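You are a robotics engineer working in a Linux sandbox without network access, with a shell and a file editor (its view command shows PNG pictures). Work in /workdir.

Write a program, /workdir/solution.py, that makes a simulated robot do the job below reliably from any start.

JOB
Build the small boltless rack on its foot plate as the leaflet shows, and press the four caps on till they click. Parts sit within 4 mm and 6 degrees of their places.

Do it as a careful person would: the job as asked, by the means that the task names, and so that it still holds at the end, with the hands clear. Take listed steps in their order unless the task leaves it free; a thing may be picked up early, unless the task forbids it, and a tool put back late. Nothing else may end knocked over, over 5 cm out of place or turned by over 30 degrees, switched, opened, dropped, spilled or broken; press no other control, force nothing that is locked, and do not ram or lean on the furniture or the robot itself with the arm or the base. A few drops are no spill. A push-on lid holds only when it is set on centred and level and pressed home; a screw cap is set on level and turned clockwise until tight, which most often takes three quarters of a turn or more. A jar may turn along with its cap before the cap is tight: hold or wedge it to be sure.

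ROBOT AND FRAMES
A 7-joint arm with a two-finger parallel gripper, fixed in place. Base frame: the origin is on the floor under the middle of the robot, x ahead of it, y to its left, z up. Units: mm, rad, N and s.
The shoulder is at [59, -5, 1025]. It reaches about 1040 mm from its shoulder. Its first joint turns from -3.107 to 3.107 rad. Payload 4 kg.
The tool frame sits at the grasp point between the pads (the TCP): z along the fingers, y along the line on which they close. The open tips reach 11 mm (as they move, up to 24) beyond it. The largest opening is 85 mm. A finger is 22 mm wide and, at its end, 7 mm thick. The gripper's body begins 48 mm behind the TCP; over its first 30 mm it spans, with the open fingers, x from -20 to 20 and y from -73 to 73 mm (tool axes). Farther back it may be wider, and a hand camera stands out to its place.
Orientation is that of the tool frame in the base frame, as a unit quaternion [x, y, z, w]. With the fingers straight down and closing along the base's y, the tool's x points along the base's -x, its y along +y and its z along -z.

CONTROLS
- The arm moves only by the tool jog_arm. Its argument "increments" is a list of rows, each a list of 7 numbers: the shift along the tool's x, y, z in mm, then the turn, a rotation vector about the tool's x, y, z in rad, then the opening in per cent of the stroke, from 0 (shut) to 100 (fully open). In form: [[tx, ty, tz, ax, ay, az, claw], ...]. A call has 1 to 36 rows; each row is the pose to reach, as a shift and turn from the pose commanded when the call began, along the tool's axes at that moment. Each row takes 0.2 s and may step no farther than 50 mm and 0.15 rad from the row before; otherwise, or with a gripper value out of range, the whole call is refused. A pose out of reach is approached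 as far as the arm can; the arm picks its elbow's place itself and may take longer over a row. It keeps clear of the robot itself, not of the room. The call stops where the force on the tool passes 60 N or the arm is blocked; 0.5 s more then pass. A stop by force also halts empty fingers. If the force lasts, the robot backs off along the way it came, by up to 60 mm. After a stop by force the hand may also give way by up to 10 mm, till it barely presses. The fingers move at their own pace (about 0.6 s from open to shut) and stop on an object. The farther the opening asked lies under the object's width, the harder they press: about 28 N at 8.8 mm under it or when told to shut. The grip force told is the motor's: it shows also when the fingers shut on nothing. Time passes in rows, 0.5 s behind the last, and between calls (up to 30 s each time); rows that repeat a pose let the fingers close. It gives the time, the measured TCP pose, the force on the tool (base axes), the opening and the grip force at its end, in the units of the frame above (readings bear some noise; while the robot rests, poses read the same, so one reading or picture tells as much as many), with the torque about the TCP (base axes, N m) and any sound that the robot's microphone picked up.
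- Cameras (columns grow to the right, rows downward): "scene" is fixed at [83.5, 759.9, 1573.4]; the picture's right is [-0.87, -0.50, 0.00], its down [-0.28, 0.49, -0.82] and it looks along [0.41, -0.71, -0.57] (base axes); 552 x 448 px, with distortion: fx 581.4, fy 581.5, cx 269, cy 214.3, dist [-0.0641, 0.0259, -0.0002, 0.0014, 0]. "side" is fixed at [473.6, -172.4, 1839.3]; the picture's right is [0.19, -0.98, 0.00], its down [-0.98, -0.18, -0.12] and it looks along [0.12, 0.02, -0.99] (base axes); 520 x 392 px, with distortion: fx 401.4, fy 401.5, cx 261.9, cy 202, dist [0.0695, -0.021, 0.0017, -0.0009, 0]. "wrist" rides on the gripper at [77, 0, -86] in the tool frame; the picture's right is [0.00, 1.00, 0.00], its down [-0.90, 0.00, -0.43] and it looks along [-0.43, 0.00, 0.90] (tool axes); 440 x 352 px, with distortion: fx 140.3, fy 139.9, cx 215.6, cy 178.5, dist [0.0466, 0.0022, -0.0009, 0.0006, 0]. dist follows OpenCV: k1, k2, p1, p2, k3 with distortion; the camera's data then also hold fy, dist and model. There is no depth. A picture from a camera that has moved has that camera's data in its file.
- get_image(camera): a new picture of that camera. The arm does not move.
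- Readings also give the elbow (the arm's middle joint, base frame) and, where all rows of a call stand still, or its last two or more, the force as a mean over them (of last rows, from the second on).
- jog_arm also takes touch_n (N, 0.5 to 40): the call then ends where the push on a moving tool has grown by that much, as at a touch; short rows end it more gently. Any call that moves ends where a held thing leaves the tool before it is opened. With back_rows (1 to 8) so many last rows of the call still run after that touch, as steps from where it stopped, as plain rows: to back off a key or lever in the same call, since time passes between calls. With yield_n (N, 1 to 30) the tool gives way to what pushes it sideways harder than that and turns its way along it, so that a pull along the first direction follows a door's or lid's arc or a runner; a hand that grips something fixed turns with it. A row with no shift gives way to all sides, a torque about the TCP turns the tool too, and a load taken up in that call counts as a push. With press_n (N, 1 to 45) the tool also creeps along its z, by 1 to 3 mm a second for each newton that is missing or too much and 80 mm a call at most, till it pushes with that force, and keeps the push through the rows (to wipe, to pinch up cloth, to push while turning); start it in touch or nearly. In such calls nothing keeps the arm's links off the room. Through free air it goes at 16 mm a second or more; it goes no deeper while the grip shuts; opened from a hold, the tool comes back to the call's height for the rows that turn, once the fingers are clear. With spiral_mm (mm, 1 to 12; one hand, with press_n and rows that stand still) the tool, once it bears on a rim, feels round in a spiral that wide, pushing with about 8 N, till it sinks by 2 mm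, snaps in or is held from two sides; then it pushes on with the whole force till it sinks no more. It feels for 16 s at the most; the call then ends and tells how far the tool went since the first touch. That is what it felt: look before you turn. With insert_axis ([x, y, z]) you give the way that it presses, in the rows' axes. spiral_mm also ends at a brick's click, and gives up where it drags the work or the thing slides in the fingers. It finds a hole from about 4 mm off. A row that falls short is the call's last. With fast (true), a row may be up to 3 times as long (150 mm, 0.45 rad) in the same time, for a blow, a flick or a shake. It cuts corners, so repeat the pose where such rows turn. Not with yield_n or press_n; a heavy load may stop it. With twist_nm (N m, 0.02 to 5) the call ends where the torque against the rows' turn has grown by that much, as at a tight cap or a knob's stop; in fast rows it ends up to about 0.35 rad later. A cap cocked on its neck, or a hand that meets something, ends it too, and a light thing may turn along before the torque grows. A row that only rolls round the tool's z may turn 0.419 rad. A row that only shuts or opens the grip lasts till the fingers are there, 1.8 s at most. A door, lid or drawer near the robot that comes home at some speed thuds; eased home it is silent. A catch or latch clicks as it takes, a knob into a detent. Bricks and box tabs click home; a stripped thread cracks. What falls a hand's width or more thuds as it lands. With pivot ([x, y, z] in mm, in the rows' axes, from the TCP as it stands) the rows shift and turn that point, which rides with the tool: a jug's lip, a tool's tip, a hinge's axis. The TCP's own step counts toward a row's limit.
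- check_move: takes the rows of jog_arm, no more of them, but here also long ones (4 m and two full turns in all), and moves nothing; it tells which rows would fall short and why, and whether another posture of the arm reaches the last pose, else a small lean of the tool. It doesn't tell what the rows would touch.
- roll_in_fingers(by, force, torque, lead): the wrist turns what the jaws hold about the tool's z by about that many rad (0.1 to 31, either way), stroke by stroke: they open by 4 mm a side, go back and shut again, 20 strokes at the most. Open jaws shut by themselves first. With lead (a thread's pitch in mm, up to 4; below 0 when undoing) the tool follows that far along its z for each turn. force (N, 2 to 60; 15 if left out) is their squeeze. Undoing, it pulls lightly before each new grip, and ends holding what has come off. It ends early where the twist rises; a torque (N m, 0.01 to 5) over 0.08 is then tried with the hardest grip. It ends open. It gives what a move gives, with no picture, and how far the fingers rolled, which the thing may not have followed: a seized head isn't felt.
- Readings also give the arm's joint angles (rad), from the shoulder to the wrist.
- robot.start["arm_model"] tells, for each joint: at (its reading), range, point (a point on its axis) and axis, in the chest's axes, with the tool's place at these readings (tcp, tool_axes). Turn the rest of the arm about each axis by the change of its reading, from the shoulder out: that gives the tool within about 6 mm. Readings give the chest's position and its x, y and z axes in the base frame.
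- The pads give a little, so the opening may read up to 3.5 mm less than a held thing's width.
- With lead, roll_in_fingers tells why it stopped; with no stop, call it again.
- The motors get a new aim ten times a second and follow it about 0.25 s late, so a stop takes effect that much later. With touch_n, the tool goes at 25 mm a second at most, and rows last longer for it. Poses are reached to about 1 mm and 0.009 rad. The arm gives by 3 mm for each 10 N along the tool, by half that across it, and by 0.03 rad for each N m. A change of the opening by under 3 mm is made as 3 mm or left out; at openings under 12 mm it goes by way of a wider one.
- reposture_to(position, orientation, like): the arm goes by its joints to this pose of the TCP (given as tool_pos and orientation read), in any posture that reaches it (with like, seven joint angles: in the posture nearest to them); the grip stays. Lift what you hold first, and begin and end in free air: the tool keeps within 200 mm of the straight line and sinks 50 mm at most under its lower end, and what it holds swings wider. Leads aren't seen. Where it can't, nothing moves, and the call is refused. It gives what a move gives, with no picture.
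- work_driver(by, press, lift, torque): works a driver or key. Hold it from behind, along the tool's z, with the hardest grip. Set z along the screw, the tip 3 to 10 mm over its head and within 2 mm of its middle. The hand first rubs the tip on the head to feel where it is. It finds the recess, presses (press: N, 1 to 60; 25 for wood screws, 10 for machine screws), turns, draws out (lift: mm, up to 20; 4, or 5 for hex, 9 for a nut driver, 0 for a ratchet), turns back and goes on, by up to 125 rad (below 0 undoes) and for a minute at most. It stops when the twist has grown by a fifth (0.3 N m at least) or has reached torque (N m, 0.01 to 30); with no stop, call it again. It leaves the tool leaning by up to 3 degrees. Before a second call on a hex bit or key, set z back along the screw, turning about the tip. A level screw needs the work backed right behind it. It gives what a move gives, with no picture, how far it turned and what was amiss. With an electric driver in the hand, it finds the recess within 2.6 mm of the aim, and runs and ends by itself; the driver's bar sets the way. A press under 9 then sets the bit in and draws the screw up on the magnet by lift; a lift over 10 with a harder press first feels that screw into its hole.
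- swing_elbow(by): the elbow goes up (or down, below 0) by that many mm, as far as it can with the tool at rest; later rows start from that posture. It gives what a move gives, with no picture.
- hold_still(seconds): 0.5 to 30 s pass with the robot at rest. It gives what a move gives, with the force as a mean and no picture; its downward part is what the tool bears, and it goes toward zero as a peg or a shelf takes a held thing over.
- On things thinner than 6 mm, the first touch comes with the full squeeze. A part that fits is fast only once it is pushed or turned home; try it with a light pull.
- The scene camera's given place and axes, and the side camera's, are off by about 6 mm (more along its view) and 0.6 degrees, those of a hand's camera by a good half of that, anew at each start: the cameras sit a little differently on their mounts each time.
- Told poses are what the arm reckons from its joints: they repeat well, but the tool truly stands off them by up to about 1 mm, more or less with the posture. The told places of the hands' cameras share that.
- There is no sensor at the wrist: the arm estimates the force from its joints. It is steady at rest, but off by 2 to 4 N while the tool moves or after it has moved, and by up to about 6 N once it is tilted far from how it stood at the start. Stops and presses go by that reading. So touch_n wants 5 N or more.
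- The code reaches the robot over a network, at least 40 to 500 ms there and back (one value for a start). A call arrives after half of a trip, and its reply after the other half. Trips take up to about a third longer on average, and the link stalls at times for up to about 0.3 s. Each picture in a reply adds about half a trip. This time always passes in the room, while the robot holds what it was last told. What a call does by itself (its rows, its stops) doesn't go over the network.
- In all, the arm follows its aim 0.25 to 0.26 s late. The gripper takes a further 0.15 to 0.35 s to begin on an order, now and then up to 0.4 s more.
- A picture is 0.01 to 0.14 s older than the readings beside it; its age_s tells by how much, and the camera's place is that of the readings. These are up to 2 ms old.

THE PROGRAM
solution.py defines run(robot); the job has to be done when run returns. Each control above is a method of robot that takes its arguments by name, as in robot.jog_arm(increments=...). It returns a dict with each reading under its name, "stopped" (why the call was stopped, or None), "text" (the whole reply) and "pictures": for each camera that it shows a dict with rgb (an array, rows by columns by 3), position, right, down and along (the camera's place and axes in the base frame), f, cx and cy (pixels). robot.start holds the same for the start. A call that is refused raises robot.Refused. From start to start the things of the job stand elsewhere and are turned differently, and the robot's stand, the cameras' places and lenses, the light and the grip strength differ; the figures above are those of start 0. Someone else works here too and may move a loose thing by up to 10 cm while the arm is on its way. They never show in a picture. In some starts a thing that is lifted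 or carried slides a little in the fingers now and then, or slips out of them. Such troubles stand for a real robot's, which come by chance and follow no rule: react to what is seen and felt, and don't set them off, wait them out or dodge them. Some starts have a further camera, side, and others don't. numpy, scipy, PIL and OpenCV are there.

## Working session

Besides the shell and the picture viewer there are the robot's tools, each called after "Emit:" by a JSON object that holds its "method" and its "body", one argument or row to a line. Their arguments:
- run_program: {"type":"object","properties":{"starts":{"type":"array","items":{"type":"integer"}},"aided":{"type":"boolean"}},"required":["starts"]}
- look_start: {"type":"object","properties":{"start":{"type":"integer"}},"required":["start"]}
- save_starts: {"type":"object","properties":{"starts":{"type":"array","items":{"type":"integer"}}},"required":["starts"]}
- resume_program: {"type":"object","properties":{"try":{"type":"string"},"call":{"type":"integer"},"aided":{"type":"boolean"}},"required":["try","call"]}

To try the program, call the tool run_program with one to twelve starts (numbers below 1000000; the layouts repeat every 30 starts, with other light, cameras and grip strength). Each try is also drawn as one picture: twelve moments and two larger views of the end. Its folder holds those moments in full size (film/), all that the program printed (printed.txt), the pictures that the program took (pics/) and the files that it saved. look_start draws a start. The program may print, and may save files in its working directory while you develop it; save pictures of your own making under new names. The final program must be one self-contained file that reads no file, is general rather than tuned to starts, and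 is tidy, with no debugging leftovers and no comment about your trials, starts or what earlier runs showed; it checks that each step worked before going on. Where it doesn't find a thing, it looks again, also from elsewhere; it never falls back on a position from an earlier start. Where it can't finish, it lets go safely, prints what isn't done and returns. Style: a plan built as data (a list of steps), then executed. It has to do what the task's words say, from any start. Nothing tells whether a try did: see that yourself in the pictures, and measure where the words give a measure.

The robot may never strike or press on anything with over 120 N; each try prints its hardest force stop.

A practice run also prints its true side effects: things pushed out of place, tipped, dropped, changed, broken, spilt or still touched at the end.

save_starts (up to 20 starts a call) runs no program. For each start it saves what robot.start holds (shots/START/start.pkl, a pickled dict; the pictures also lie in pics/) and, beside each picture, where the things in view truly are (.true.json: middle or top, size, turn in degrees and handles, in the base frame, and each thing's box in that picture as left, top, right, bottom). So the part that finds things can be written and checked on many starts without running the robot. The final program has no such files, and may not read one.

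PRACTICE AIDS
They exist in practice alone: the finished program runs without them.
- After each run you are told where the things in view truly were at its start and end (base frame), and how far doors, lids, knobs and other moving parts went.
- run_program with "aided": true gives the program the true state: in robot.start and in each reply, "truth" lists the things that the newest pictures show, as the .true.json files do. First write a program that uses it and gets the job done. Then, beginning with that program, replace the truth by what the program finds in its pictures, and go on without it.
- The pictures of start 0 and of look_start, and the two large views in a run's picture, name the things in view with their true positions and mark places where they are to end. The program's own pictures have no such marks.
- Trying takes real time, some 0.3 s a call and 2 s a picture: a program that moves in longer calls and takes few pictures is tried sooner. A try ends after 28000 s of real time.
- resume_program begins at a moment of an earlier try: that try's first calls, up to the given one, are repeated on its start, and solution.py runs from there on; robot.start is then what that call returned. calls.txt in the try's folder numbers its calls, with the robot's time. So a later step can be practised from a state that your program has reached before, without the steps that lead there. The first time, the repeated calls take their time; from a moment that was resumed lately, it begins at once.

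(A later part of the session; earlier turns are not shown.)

Emit:
{"method": "run_program", "body": {
  "starts": [5,12,13,17,18,22,24,25],
  "aided": true
}}

```text
start 5: the program ran to its end; ended at 1130 s after 438 calls; force stops 0; side effects: none; picture: runs/011_start5/film.png
truly, at the start (base frame, mm): rack foot plate middle [470.0, -101.0, 761.0], turned -90.0 degrees; rack post middle [591.0, 1.0, 820.0], turned -61.0 degrees; rack post middle [579.0, 219.0, 820.0], turned -150.0 degrees; rack post middle [790.0, 7.0, 750.0], turned -17.0 degrees; rack post middle [594.0, 135.0, 820.0], turned -176.0 degrees; rack beam middle [506.0, -399.0, 752.0], turned -88.0 degrees; rack beam middle [424.0, -434.0, 752.0], turned -93.0 degrees; rack deck middle [620.0, -420.0, 758.0], turned -89.0 degrees; post cap middle [489.0, 364.0, 748.0], turned 32.0 degrees; post cap middle [674.0, -27.0, 748.0], turned 62.0 degrees; post cap middle [720.0, -96.0, 748.0], turned -42.0 degrees; post cap middle [825.0, 116.0, 748.0], turned -43.0 degrees; post holder middle [673.0, 180.0, 760.0], turned -90.0 degrees
truly, at the end (base frame, mm): rack foot plate middle [470.0, -101.0, 761.0], turned -90.0 degrees; rack post middle [530.0, -221.0, 832.0], turned -90.0 degrees; rack post middle [410.0, -221.0, 832.0], turned -90.0 degrees; rack post middle [410.0, 19.0, 832.0], turned -90.0 degrees; rack post middle [530.0, 19.0, 832.0], turned 90.0 degrees; rack beam middle [411.0, -101.0, 863.0], turned -90.0 degrees; rack beam middle [530.0, -101.0, 863.0], turned -90.0 degrees; rack deck middle [471.0, -102.0, 885.0], turned -90.0 degrees; post cap middle [531.0, -221.0, 909.0], turned 0.0 degrees; post cap middle [530.0, 18.0, 908.0], turned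 90.0 degrees; post cap middle [410.0, -221.0, 909.0], turned 0.0 degrees; post cap middle [410.0, 18.0, 909.0], turned 89.0 degrees; post holder middle [673.0, 180.0, 760.0], turned -90.0 degrees
stand post 4: the deck is not where it was
stand post 4: the post does not sit at its place
set cap 2 on: the foot plate is not where it was
set cap 2 on: the cap is not where it was
The rack is built and its four caps have clicked home.

start 12: the program ran to its end; ended at 520 s after 171 calls; force stops 0; side effects: none; picture: runs/011_start12/film.png
truly, at the start (base frame, mm): rack foot plate middle [488.0, -216.0, 761.0], turned -109.0 degrees; rack post middle [353.0, 38.0, 820.0], turned 128.0 degrees; rack post middle [679.0, -251.0, 820.0], turned 55.0 degrees; rack post middle [489.0, -4.0, 820.0], turned -108.0 degrees; rack post middle [701.0, 13.0, 756.0], turned -177.0 degrees; rack beam middle [475.0, -507.0, 752.0], turned -85.0 degrees; rack beam middle [402.0, -543.0, 752.0], turned -79.0 degrees; rack deck middle [635.0, -585.0, 758.0], turned -27.0 degrees; post cap middle [745.0, 145.0, 748.0], turned -51.0 degrees; post cap middle [420.0, 47.0, 748.0], turned -128.0 degrees; post cap middle [645.0, -46.0, 748.0], turned 92.0 degrees; post cap middle [611.0, 188.0, 748.0], turned -95.0 degrees; post holder middle [558.0, 56.0, 760.0], turned -87.0 degrees; rack leaflet middle [889.0, -147.0, 873.0], turned -86.0 degrees
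truly, at the end (base frame, mm): rack foot plate middle [488.0, -216.0, 761.0], turned -109.0 degrees; rack post middle [353.0, 38.0, 820.0], turned 128.0 degrees; rack post middle [584.0, -122.0, 832.0], turned 72.0 degrees; rack post middle [506.0, -348.0, 832.0], turned -109.0 degrees; rack post middle [701.0, 13.0, 756.0], turned -177.0 degrees; rack beam middle [475.0, -507.0, 752.0], turned -85.0 degrees; rack beam middle [402.0, -543.0, 752.0], turned -79.0 degrees; rack deck middle [635.0, -585.0, 758.0], turned -27.0 degrees; post cap middle [420.0, 47.0, 748.0], turned -128.0 degrees; post cap middle [645.0, -46.0, 748.0], turned 92.0 degrees; post cap middle [611.0, 188.0, 748.0], turned -95.0 degrees
stand post 3: no post can be reached
stand post 3: no post can be reached
stand post 3: no post can be reached
stand post 3: no post can be reached
stand post 3: no post can be reached
Not done: stand post 3, stand post 4, hook in beam 1, hook in beam 2, lay the deck on, set cap 1 on, press cap 1 home, set cap 2 on, press cap 2 home, set cap 3 on, press cap 3 home, set cap 4 on, press cap 4 home

start 13: the program ran to its end; ended at 1015 s after 381 calls; force stops 0; side effects: none; picture: runs/011_start13/film.png
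truly, at the start (base frame, mm): rack foot plate middle [621.0, -87.0, 761.0], turned -81.0 degrees; rack post middle [463.0, 127.0, 820.0], turned -133.0 degrees; rack post middle [590.0, 251.0, 750.0], turned 103.0 degrees; rack post middle [519.0, 332.0, 820.0], turned -161.0 degrees; rack post middle [763.0, 164.0, 820.0], turned -179.0 degrees; rack beam middle [534.0, -420.0, 752.0], turned -103.0 degrees; rack beam middle [467.0, -321.0, 752.0], turned -89.0 degrees; rack deck middle [670.0, -390.0, 758.0], turned -101.0 degrees; post cap middle [808.0, 159.0, 748.0], turned 133.0 degrees; post cap middle [697.0, 297.0, 748.0], turned -85.0 degrees; post cap middle [578.0, 201.0, 748.0], turned 115.0 degrees; post cap middle [459.0, -145.0, 748.0], turned 174.0 degrees
truly, at the end (base frame, mm): rack foot plate middle [621.0, -87.0, 761.0], turned -81.0 degrees; rack post middle [699.0, -197.0, 832.0], turned -81.0 degrees; rack post middle [544.0, 21.0, 832.0], turned -81.0 degrees; rack post middle [662.0, 40.0, 832.0], turned 99.0 degrees; rack post middle [581.0, -215.0, 832.0], turned 99.0 degrees; rack beam middle [563.0, -97.0, 863.0], turned -81.0 degrees; rack beam middle [681.0, -79.0, 863.0], turned -81.0 degrees; rack deck middle [623.0, -88.0, 885.0], turned -81.0 degrees; post cap middle [544.0, 21.0, 908.0], turned 9.0 degrees; post cap middle [699.0, -197.0, 908.0], turned -81.0 degrees; post cap middle [662.0, 40.0, 908.0], turned 100.0 degrees; post cap middle [581.0, -215.0, 908.0], turned -81.0 degrees; post holder middle [673.0, 179.0, 760.0], turned -90.0 degrees
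hook in beam 2: the part fell out of the fingers
set cap 3 on: the cap does not sit at its place
The rack is built and its four caps have clicked home.

start 17: the program ran to its end; ended at 704 s after 231 calls; force stops 0; side effects: none; picture: runs/011_start17/film.png
truly, at the start (base frame, mm): rack foot plate middle [628.0, -135.0, 761.0], turned -179.0 degrees; rack post middle [476.0, 9.0, 820.0], turned -99.0 degrees; rack post middle [765.0, 35.0, 750.0], turned 16.0 degrees; rack post middle [685.0, -15.0, 756.0], turned -28.0 degrees; rack post middle [577.0, 273.0, 820.0], turned 2.0 degrees; rack beam middle [637.0, -290.0, 752.0], turned -169.0 degrees; rack beam middle [470.0, -368.0, 752.0], turned 108.0 degrees; rack deck middle [682.0, -519.0, 758.0], turned 70.0 degrees; post cap middle [498.0, 259.0, 748.0], turned -67.0 degrees; post cap middle [433.0, -22.0, 748.0], turned 6.0 degrees; post cap middle [463.0, 112.0, 748.0], turned -54.0 degrees; post cap middle [781.0, 181.0, 748.0], turned 52.0 degrees
truly, at the end (base frame, mm): rack foot plate middle [628.0, -135.0, 761.0], turned -179.0 degrees; rack post middle [747.0, -74.0, 832.0], turned -180.0 degrees; rack post middle [509.0, -196.0, 832.0], turned -179.0 degrees; rack post middle [685.0, -15.0, 756.0], turned -27.0 degrees; rack post middle [748.0, -194.0, 832.0], turned 1.0 degrees; rack beam middle [637.0, -290.0, 752.0], turned -169.0 degrees; rack beam middle [470.0, -368.0, 752.0], turned 108.0 degrees; rack deck middle [682.0, -519.0, 758.0], turned 70.0 degrees; post cap middle [498.0, 259.0, 748.0], turned -67.0 degrees; post cap middle [433.0, -22.0, 748.0], turned 6.0 degrees; post cap middle [463.0, 112.0, 748.0], turned -54.0 degrees; post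 cap middle [781.0, 181.0, 748.0], turned 52.0 degrees; post holder middle [588.0, 114.0, 760.0], turned -114.0 degrees
stand post 3: the post is not where it was
stand post 4: no post can be reached
stand post 4: no post can be reached
stand post 4: no post can be reached
stand post 4: no post can be reached
stand post 4: no post can be reached
Not done: stand post 4, hook in beam 1, hook in beam 2, lay the deck on, set cap 1 on, press cap 1 home, set cap 2 on, press cap 2 home, set cap 3 on, press cap 3 home, set cap 4 on, press cap 4 home

start 18: the program ran to its end; ended at 707 s after 207 calls; force stops 0; side effects: none; picture: runs/011_start18/film.png
truly, at the start (base frame, mm): rack foot plate middle [543.0, -145.0, 761.0], turned -156.0 degrees; rack post middle [408.0, 269.0, 820.0], turned -82.0 degrees; rack post middle [494.0, -4.0, 750.0], turned 89.0 degrees; rack post middle [688.0, 59.0, 820.0], turned 179.0 degrees; rack post middle [385.0, 162.0, 820.0], turned -159.0 degrees; rack beam middle [471.0, -430.0, 752.0], turned 86.0 degrees; rack beam middle [375.0, -420.0, 752.0], turned -88.0 degrees; rack deck middle [631.0, -512.0, 758.0], turned 130.0 degrees; post cap middle [502.0, 299.0, 748.0], turned 92.0 degrees; post cap middle [394.0, 35.0, 748.0], turned -118.0 degrees; post cap middle [574.0, 255.0, 748.0], turned 33.0 degrees; post cap middle [753.0, 216.0, 748.0], turned 82.0 degrees; post holder middle [605.0, 84.0, 760.0], turned -85.0 degrees
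truly, at the end (base frame, mm): rack foot plate middle [543.0, -145.0, 761.0], turned -156.0 degrees; rack post middle [677.0, -151.0, 832.0], turned -156.0 degrees; rack post middle [457.0, -248.0, 832.0], turned 24.0 degrees; rack post middle [629.0, -42.0, 832.0], turned 24.0 degrees; rack post middle [385.0, 162.0, 820.0], turned -159.0 degrees; rack beam middle [471.0, -430.0, 752.0], turned 86.0 degrees; rack beam middle [375.0, -420.0, 752.0], turned -88.0 degrees; rack deck middle [631.0, -512.0, 758.0], turned 130.0 degrees; post cap middle [502.0, 299.0, 748.0], turned 92.0 degrees; post cap middle [394.0, 35.0, 748.0], turned -118.0 degrees; post cap middle [574.0, 255.0, 748.0], turned 33.0 degrees; post cap middle [753.0, 216.0, 748.0], turned 82.0 degrees
stand post 4: no loose post was found
stand post 4: no loose post was found
stand post 4: no loose post was found
stand post 4: no loose post was found
stand post 4: no loose post was found
Not done: stand post 4, hook in beam 1, hook in beam 2, lay the deck on, set cap 1 on, press cap 1 home, set cap 2 on, press cap 2 home, set cap 3 on, press cap 3 home, set cap 4 on, press cap 4 home

start 22: the program ran to its end; ended at 675 s after 228 calls; force stops 0; side effects: none; picture: runs/011_start22/film.png
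truly, at the start (base frame, mm): rack foot plate middle [768.0, -156.0, 761.0], turned 84.0 degrees; rack post middle [537.0, 96.0, 820.0], turned -134.0 degrees; rack post middle [559.0, 14.0, 820.0], turned -50.0 degrees; rack post middle [678.0, 255.0, 820.0], turned 36.0 degrees; rack post middle [634.0, 72.0, 750.0], turned 139.0 degrees; rack beam middle [517.0, -349.0, 752.0], turned 88.0 degrees; rack beam middle [592.0, -428.0, 752.0], turned -90.0 degrees; rack deck middle [787.0, -515.0, 758.0], turned -51.0 degrees; post cap middle [768.0, 333.0, 748.0], turned -71.0 degrees; post cap middle [614.0, 217.0, 748.0], turned -16.0 degrees; post cap middle [588.0, 168.0, 748.0], turned 97.0 degrees; post cap middle [661.0, 62.0, 748.0], turned 39.0 degrees
truly, at the end (base frame, mm): rack foot plate middle [768.0, -156.0, 761.0], turned 84.0 degrees; rack post middle [814.0, -282.0, 832.0], turned 84.0 degrees; rack post middle [695.0, -269.0, 832.0], turned -97.0 degrees; rack post middle [840.0, -43.0, 832.0], turned 84.0 degrees; rack post middle [721.0, -30.0, 832.0], turned -96.0 degrees; rack beam middle [517.0, -349.0, 752.0], turned 88.0 degrees; rack beam middle [592.0, -428.0, 752.0], turned -90.0 degrees; rack deck middle [787.0, -515.0, 758.0], turned -51.0 degrees; post cap middle [768.0, 333.0, 748.0], turned -71.0 degrees; post cap middle [614.0, 217.0, 748.0], turned -16.0 degrees; post cap middle [588.0, 168.0, 748.0], turned 97.0 degrees; post cap middle [661.0, 62.0, 748.0], turned 40.0 degrees
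hook in beam 1: no beam can be reached
hook in beam 1: no beam can be reached
hook in beam 1: no beam can be reached
hook in beam 1: no beam can be reached
hook in beam 1: no beam can be reached
Not done: hook in beam 1, hook in beam 2, lay the deck on, set cap 1 on, press cap 1 home, set cap 2 on, press cap 2 home, set cap 3 on, press cap 3 home, set cap 4 on, press cap 4 home

start 24: the program ran to its end; ended at 621 s after 197 calls; force stops 0; side effects: none; picture: runs/011_start24/film.png
truly, at the start (base frame, mm): rack foot plate middle [563.0, -185.0, 761.0], turned 93.0 degrees; rack post middle [665.0, -38.0, 750.0], turned 2.0 degrees; rack post middle [536.0, 79.0, 820.0], turned -179.0 degrees; rack post middle [368.0, 1.0, 820.0], turned 3.0 degrees; rack post middle [451.0, 228.0, 820.0], turned 137.0 degrees; rack beam middle [496.0, -558.0, 752.0], turned -94.0 degrees; rack beam middle [407.0, -409.0, 752.0], turned -111.0 degrees; rack deck middle [635.0, -524.0, 758.0], turned -105.0 degrees; post cap middle [370.0, 155.0, 748.0], turned 108.0 degrees; post cap middle [381.0, -85.0, 748.0], turned 100.0 degrees; post cap middle [476.0, 111.0, 748.0], turned -17.0 degrees; post cap middle [406.0, -189.0, 748.0], turned -119.0 degrees
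truly, at the end (base frame, mm): rack foot plate middle [563.0, -185.0, 761.0], turned 93.0 degrees; rack post middle [509.0, -308.0, 832.0], turned 93.0 degrees; rack post middle [616.0, -62.0, 832.0], turned 93.0 degrees; rack post middle [368.0, 1.0, 820.0], turned 3.0 degrees; rack post middle [629.0, -302.0, 832.0], turned 93.0 degrees; rack beam middle [496.0, -558.0, 752.0], turned -94.0 degrees; rack beam middle [407.0, -409.0, 752.0], turned -111.0 degrees; rack deck middle [635.0, -524.0, 758.0], turned -105.0 degrees; post cap middle [370.0, 155.0, 748.0], turned 108.0 degrees; post cap middle [381.0, -85.0, 748.0], turned 100.0 degrees; post cap middle [476.0, 111.0, 748.0], turned -17.0 degrees; post cap middle [406.0, -189.0, 748.0], turned -119.0 degrees
stand post 4: no loose post was found
stand post 4: no loose post was found
stand post 4: no loose post was found
stand post 4: no loose post was found
stand post 4: no loose post was found
Not done: stand post 4, hook in beam 1, hook in beam 2, lay the deck on, set cap 1 on, press cap 1 home, set cap 2 on, press cap 2 home, set cap 3 on, press cap 3 home, set cap 4 on, press cap 4 home

start 25: the program ran to its end; ended at 917 s after 314 calls; force stops 0; side effects: none; picture: runs/011_start25/film.png
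truly, at the start (base frame, mm): rack foot plate middle [597.0, -198.0, 761.0], turned 23.0 degrees; rack post middle [539.0, 38.0, 820.0], turned -26.0 degrees; rack post middle [587.0, -39.0, 759.0], turned -5.0 degrees; rack post middle [711.0, 224.0, 820.0], turned -179.0 degrees; rack post middle [551.0, 127.0, 820.0], turned 102.0 degrees; rack beam middle [539.0, -481.0, 752.0], turned -92.0 degrees; rack beam middle [454.0, -505.0, 752.0], turned 112.0 degrees; rack deck middle [725.0, -530.0, 758.0], turned -137.0 degrees; post cap middle [476.0, 313.0, 748.0], turned -16.0 degrees; post cap middle [467.0, 75.0, 748.0], turned 47.0 degrees; post cap middle [502.0, -29.0, 749.0], turned -95.0 degrees; post cap middle [414.0, 104.0, 748.0], turned -84.0 degrees; post holder middle [677.0, 51.0, 760.0], turned -106.0 degrees
truly, at the end (base frame, mm): rack foot plate middle [597.0, -198.0, 761.0], turned 23.0 degrees; rack post middle [684.0, -96.0, 832.0], turned -157.0 degrees; rack post middle [463.0, -188.0, 832.0], turned 23.0 degrees; rack post middle [510.0, -299.0, 832.0], turned -157.0 degrees; rack post middle [731.0, -207.0, 832.0], turned -157.0 degrees; rack beam middle [574.0, -142.0, 863.0], turned 23.0 degrees; rack beam middle [620.0, -253.0, 863.0], turned -157.0 degrees; rack deck middle [597.0, -197.0, 885.0], turned -157.0 degrees; post cap middle [684.0, -96.0, 908.0], turned -68.0 degrees; post cap middle [510.0, -299.0, 908.0], turned -67.0 degrees; post cap middle [463.0, -188.0, 908.0], turned -157.0 degrees; post cap middle [730.0, -207.0, 908.0], turned 23.0 degrees
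set cap 4 on: no loose cap was found
The rack is built and its four caps have clicked home.
```

```bash
cd /workdir; wc -l src/*.py debug_tail.py solution.py; cat src/a_geometry.py src/b_parts.py
```

```text
   124 src/a_geometry.py
   145 src/b_parts.py
   262 src/c_view.py
   246 src/d_find.py
   348 src/e_plan.py
    95 src/f_arm.py
   461 src/g_build.py
    70 debug_tail.py
  1751 solution.py
  3502 total
"""Builds the small boltless rack: four posts, two beams, the deck and four caps.

Every part is a union of boxes. The parts are found by fitting those boxes to the
camera pictures, grips and paths are chosen against the same boxes, and each step
of the plan is checked in new pictures. Units: mm, rad, N.
"""
import contextlib
import functools
import itertools
import math
from collections import Counter, namedtuple

import cv2
import numpy as np
from scipy import ndimage
from scipy.spatial.transform import Rotation

# ---------------------------------------------------------------- geometry

X, Y, Z = np.eye(3)


def turn(axis, angle=1.0):
    """Rotation matrix of the rotation vector axis * angle."""
    return cv2.Rodrigues(np.asarray(axis, float) * angle)[0]


def rotvec(R):
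    return Rotation.from_matrix(R).as_rotvec()


def pose(R=np.eye(3), t=(0, 0, 0)):
    T = np.eye(4)
    T[:3, :3], T[:3, 3] = R, t
    return T


def shift(t):
    return pose(t=t)


def inv(T):
    return pose(T[:3, :3].T, -T[:3, :3].T @ T[:3, 3])


def apply(T, points):
    return np.asarray(points, float) @ T[:3, :3].T + T[:3, 3]


def unit(v):
    return v / np.maximum(np.linalg.norm(v, axis=-1, keepdims=True), 1e-9)


def about(point, R):
    """The motion that turns things by R about a point."""
    return pose(R, point - R @ point)


def aligning(a, b):
    """The least rotation that takes direction a to direction b."""
    axis = np.cross(a, b)
    return turn(unit(axis), math.atan2(np.linalg.norm(axis), a @ b))


def wrap(angle):
    return (angle + np.pi) % (2 * np.pi) - np.pi


def gap(A, B):
    """Distance and angle between two poses."""
    return np.linalg.norm(A[:3, 3] - B[:3, 3]), np.linalg.norm(rotvec(A[:3, :3].T @ B[:3, :3]))


def spaced(low, high, step):
    return np.linspace(low, high, max(2, math.ceil((high - low) / step) + 1))


def centred(low, high, step):
    count = max(1, round((high - low) / step))
    return low + (np.arange(count) + 0.5) * (high - low) / count


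class Boxes:
    """Oriented boxes, for sight lines and distances."""

    def __init__(self, groups):
        """groups: pairs of a pose and an array of (low corner, high corner) in that frame."""
        groups = [(T, np.asarray(b, float)) for T, b in groups] or [(np.eye(4), np.zeros((0, 2, 3)))]
        self.R = np.concatenate([np.tile(T[:3, :3], (len(b), 1, 1)) for T, b in groups])
        self.centre = np.concatenate([apply(T, b.mean(1)) for T, b in groups])
        self.half = np.concatenate([(b[:, 1] - b[:, 0]) / 2 for T, b in groups])

    def hide(self, eye, points):
        """Which points lie behind a box as seen from the eye."""
        if not len(points) or not len(self.R):
            return np.zeros(len(points), bool)
        rays = (points - eye).astype(np.float32)
        origin = np.einsum('bij,bi->bj', self.R, eye - self.centre)
        near, far = 0.0, 1.0
        for k in range(3):
            rate = 1 / (rays @ self.R[:, :, k].T.astype(np.float32) + 1e-9)
            a = (-self.half[:, k] - origin[:, k]).astype(np.float32) * rate
            b = (self.half[:, k] - origin[:, k]).astype(np.float32) * rate
            near, far = np.maximum(near, np.minimum(a, b)), np.minimum(far, np.maximum(a, b))
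        return (near < far).any(1)

    def distance(self, points, limit=60.0):
        """Signed distance of each point to the nearest box, cut off at the limit."""
        flat = points.reshape(-1, 3).astype(np.float32)
        result = np.full(len(flat), limit, np.float32)
        if not len(flat):
            return result.reshape(points.shape[:-1])
        extent = np.einsum('bij,bj->bi', np.abs(self.R), self.half) + limit
        low, high = self.centre - extent, self.centre + extent
        x, y, z = flat.T.copy()
        for b in np.flatnonzero((low < flat.max(0)).all(1) & (high > flat.min(0)).all(1)):
            near = np.flatnonzero((z < high[b, 2]) & (x > low[b, 0]) & (x < high[b, 0])
                                  & (y > low[b, 1]) & (y < high[b, 1]))
            d = np.abs((flat[near] - self.centre[b]) @ self.R[b]) - self.half[b]
            d = np.linalg.norm(np.maximum(d, 0), axis=1) + np.minimum(d.max(1), 0)
            result[near] = np.minimum(result[near], d)
        return result.reshape(points.shape[:-1])


# ---------------------------------------------------------------- the parts

TABLE = 740.0
GREEN, WHITE, GREY, DARK, BLUE, WOOD = range(6)
SOCKET_X, SOCKET_Y, SOCKET_FLOOR, SOCKET_TOP = 120.0, 60.0, 12.0, 42.0
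POST_LENGTH, POCKET_TOP, CAP_DEPTH = 160.0, 114.0, 12.5


def box(x, y, z):
    """A box from three ranges; a single number r stands for -r to r."""
    return np.array([r if np.ndim(r) else (-r, r) for r in (x, y, z)], float).T


def mirrored(b, axis):
    other = b[::-1].copy()
    other[:, axis] *= -1
    return [b, np.sort(other, axis=0)]


def sleeve(x, y, inner, outer, z):
    walls = mirrored(box((inner, outer), outer, z), 0) + mirrored(box(inner, (inner, outer), z), 1)
    return [wall + (x, y, 0) for wall in walls]


def skin(boxes, step):
    """Points on the faces of boxes, their edges included."""
    points = []
    for low, high in boxes:
        grid = np.stack(np.meshgrid(*[spaced(a, b, step) for a, b in zip(low, high)]), -1).reshape(-1, 3)
        points.append(grid[(np.isclose(grid, low) | np.isclose(grid, high)).any(1)])
    return np.concatenate(points)


class Shape:
    """A rigid thing made of coloured boxes, with sample points on its edges and faces."""

    def __init__(self, name, coloured, solid, step, marks=np.zeros((0, 13))):
        self.name, self.colour, self.marks = name, coloured[0][0], marks
        self.boxes = np.array([b for colour, boxes in coloured for b in boxes])
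        self.solid = np.array(solid)
        self.low, self.high = self.solid[:, 0].min(0), self.solid[:, 1].max(0)
        self.middle = (self.low + self.high) / 2
        self.corners = skin(self.solid, 1e3)
        self.points = skin(self.solid, 8)
        colours = [colour for colour, boxes in coloured for b in boxes]
        body = Boxes([(np.eye(4), self.boxes)])
        edges, faces = [], []
        for b, colour in zip(self.boxes, colours):
            pitch = step * (3 if (b[1] - b[0]).max() > 250 else 1)
            for i, j, k in ((0, 1, 2), (1, 2, 0), (2, 0, 1)):
                ei, ej, ek = np.eye(3)[[i, j, k]]
                for sj, sk in itertools.product((0, 1), repeat=2):
                    edges += [np.r_[s * ei + b[sj, j] * ej + b[sk, k] * ek, ei,
                                    (2 * sj - 1) * ej, (2 * sk - 1) * ek, colour] for s in centred(*b[:, i], pitch)]
                for sk in (0, 1):
                    faces += [np.r_[s * ei + r * ej + b[sk, k] * ek, (2 * sk - 1) * ek, colour]
                              for s in centred(*b[:, i], 2 * pitch) for r in centred(*b[:, j], 2 * pitch)]
        edges, faces = np.array(edges), np.array(faces)
        p, n1, n2 = edges[:, :3], edges[:, 6:9], edges[:, 9:12]
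        convex = np.all([body.distance(p + 0.2 * d) > 0 for d in (n1 + n2, n1 - n2, n2 - n1)], 0)
        self.edges = edges[convex]
        self.faces = faces[body.distance(faces[:, :3] + 0.2 * faces[:, 3:6]) > 0]


def post_marks():
    """Edge samples of the dark slots on two faces of a post, each a knife's edge that shows from the front."""
    rows = []
    for side, x, z in itertools.product((-1, 1), (-3.7, 3.7), 17.4 + 22.5 * np.arange(6)):
        middle, normal = np.array([x, 10.15 * side, z]), side * Y
        for out, along, half, stops in ((X, Z, 1.6, (-2.5, 2.5)), (Z, X, 5.0, (-0.4, 0.4))):
            rows += [np.r_[middle + sign * half * out + s * along, along, normal, 0.01 * sign * out - normal, DARK]
                     for sign in (-1, 1) for s in stops]
    return np.array(rows)


def make_shapes():
    sockets = [(i * SOCKET_X, j * SOCKET_Y) for i in (-1, 1) for j in (-1, 1)]
    slab, rise = box(145, 85, (0, SOCKET_FLOOR)), (SOCKET_FLOOR, SOCKET_TOP)
    walls = [wall for x, y in sockets for wall in sleeve(x, y, 11.1, 14.5, rise)]
    plate = Shape('foot plate', [(GREY, [slab]), (WHITE, walls)],
                  [slab] + [box(14.5, 14.5, rise) + (x, y, 0) for x, y in sockets], 4)

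    shaft, pocket = box(10, 10, (0, POST_LENGTH)), (POCKET_TOP - 14, POCKET_TOP)
    loop = [box((16, 18), 10, pocket)] + mirrored(box((10, 16), (8, 10), pocket), 1)
    post = Shape('post', [(WHITE, [shaft] + [b for wall in loop for b in mirrored(wall, 0)])],
                 [shaft, box(18, 10, pocket)], 3, post_marks())

    bar = [box(101, 6, (0, 24))] + mirrored(box((101, 109), 6, (14.4, 24)), 0) + \
        mirrored(box((105.8, 109), 6, (2, 14.4)), 0)
    beam = Shape('beam', [(BLUE, bar)], [box(109, 6, (0, 24))], 3)

    sheet = [box(108.5, 70.5, (8, 11))] + mirrored(box(95, (66.5, 69.5), (0, 8)), 1)
    ribs = [box(1.5, 50, (11, 36)) + (x, 0, 0) for x in (-85.3, 0, 85.3)]
    deck = Shape('deck', [(WHITE, sheet + ribs)], sheet + ribs, 5)

    cap = Shape('cap', [(DARK, sleeve(0, 0, 11, 13.5, (0, CAP_DEPTH)) + [box(13.5, 13.5, (CAP_DEPTH, 17))])],
                [box(13.5, 13.5, (0, 17))], 2.5)

    stand = [box(65, 60, (0, 16))]
    stand += [box(17.6, 17.6, (16, 40)) + (i * 40, j * 35, 0) for i in (-1, 1) for j in (-1, 1)]
    holder = Shape('post holder', [(WOOD, stand)], stand, 5)
    leaflet = Shape('leaflet', [(WHITE, [box(210, (0, 1), (0, 300))])], [box(212, (-3, 150), (-4, 302))], 5)
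    return plate, post, beam, deck, cap, holder, leaflet


PLATE, POST, BEAM, DECK, CAP, HOLDER, LEAFLET = make_shapes()
LEAFLET_LEAN = 0.524
WANTED = {PLATE: 1, LEAFLET: 1, HOLDER: 1, DECK: 1, BEAM: 2, POST: 4, CAP: 4}


class Part:
    """A thing of the job and what is known of where it is."""

    def __init__(self, shape, T):
        self.shape, self.T = shape, T

    @property
    def centre(self):
        return apply(self.T, self.shape.middle)


# ---------------------------------------------------------------- the hand


def tip_reach(opening):
    """How far the finger tips stand beyond the tool point."""
    return math.sqrt(57.5 ** 2 - (opening / 2 - 5.7) ** 2) - 33


def finger_boxes(opening):
    w, tip = opening / 2, tip_reach(opening)
    finger = [box(11, (w, w + 7.5), (tip - 38, tip)),
              box(8, (w + 5, w + 15), (tip - 45, tip - 19)),
              box(14, (w + 5, w + 32), (tip - 66, tip - 38))]
    return [b for piece in finger for b in mirrored(piece, 1)]


def body_boxes(opening):
    return [box(20, max(62, opening / 2 + 31), (-100, -46)), box(42, 44, (-170, -66)),
            box((-60, -36), 21, (-128, -78))]


CAMERA_BOXES = [box((62, 104), 15, (-135, -80)), box((40, 96), 48, (-170, -135))]
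```

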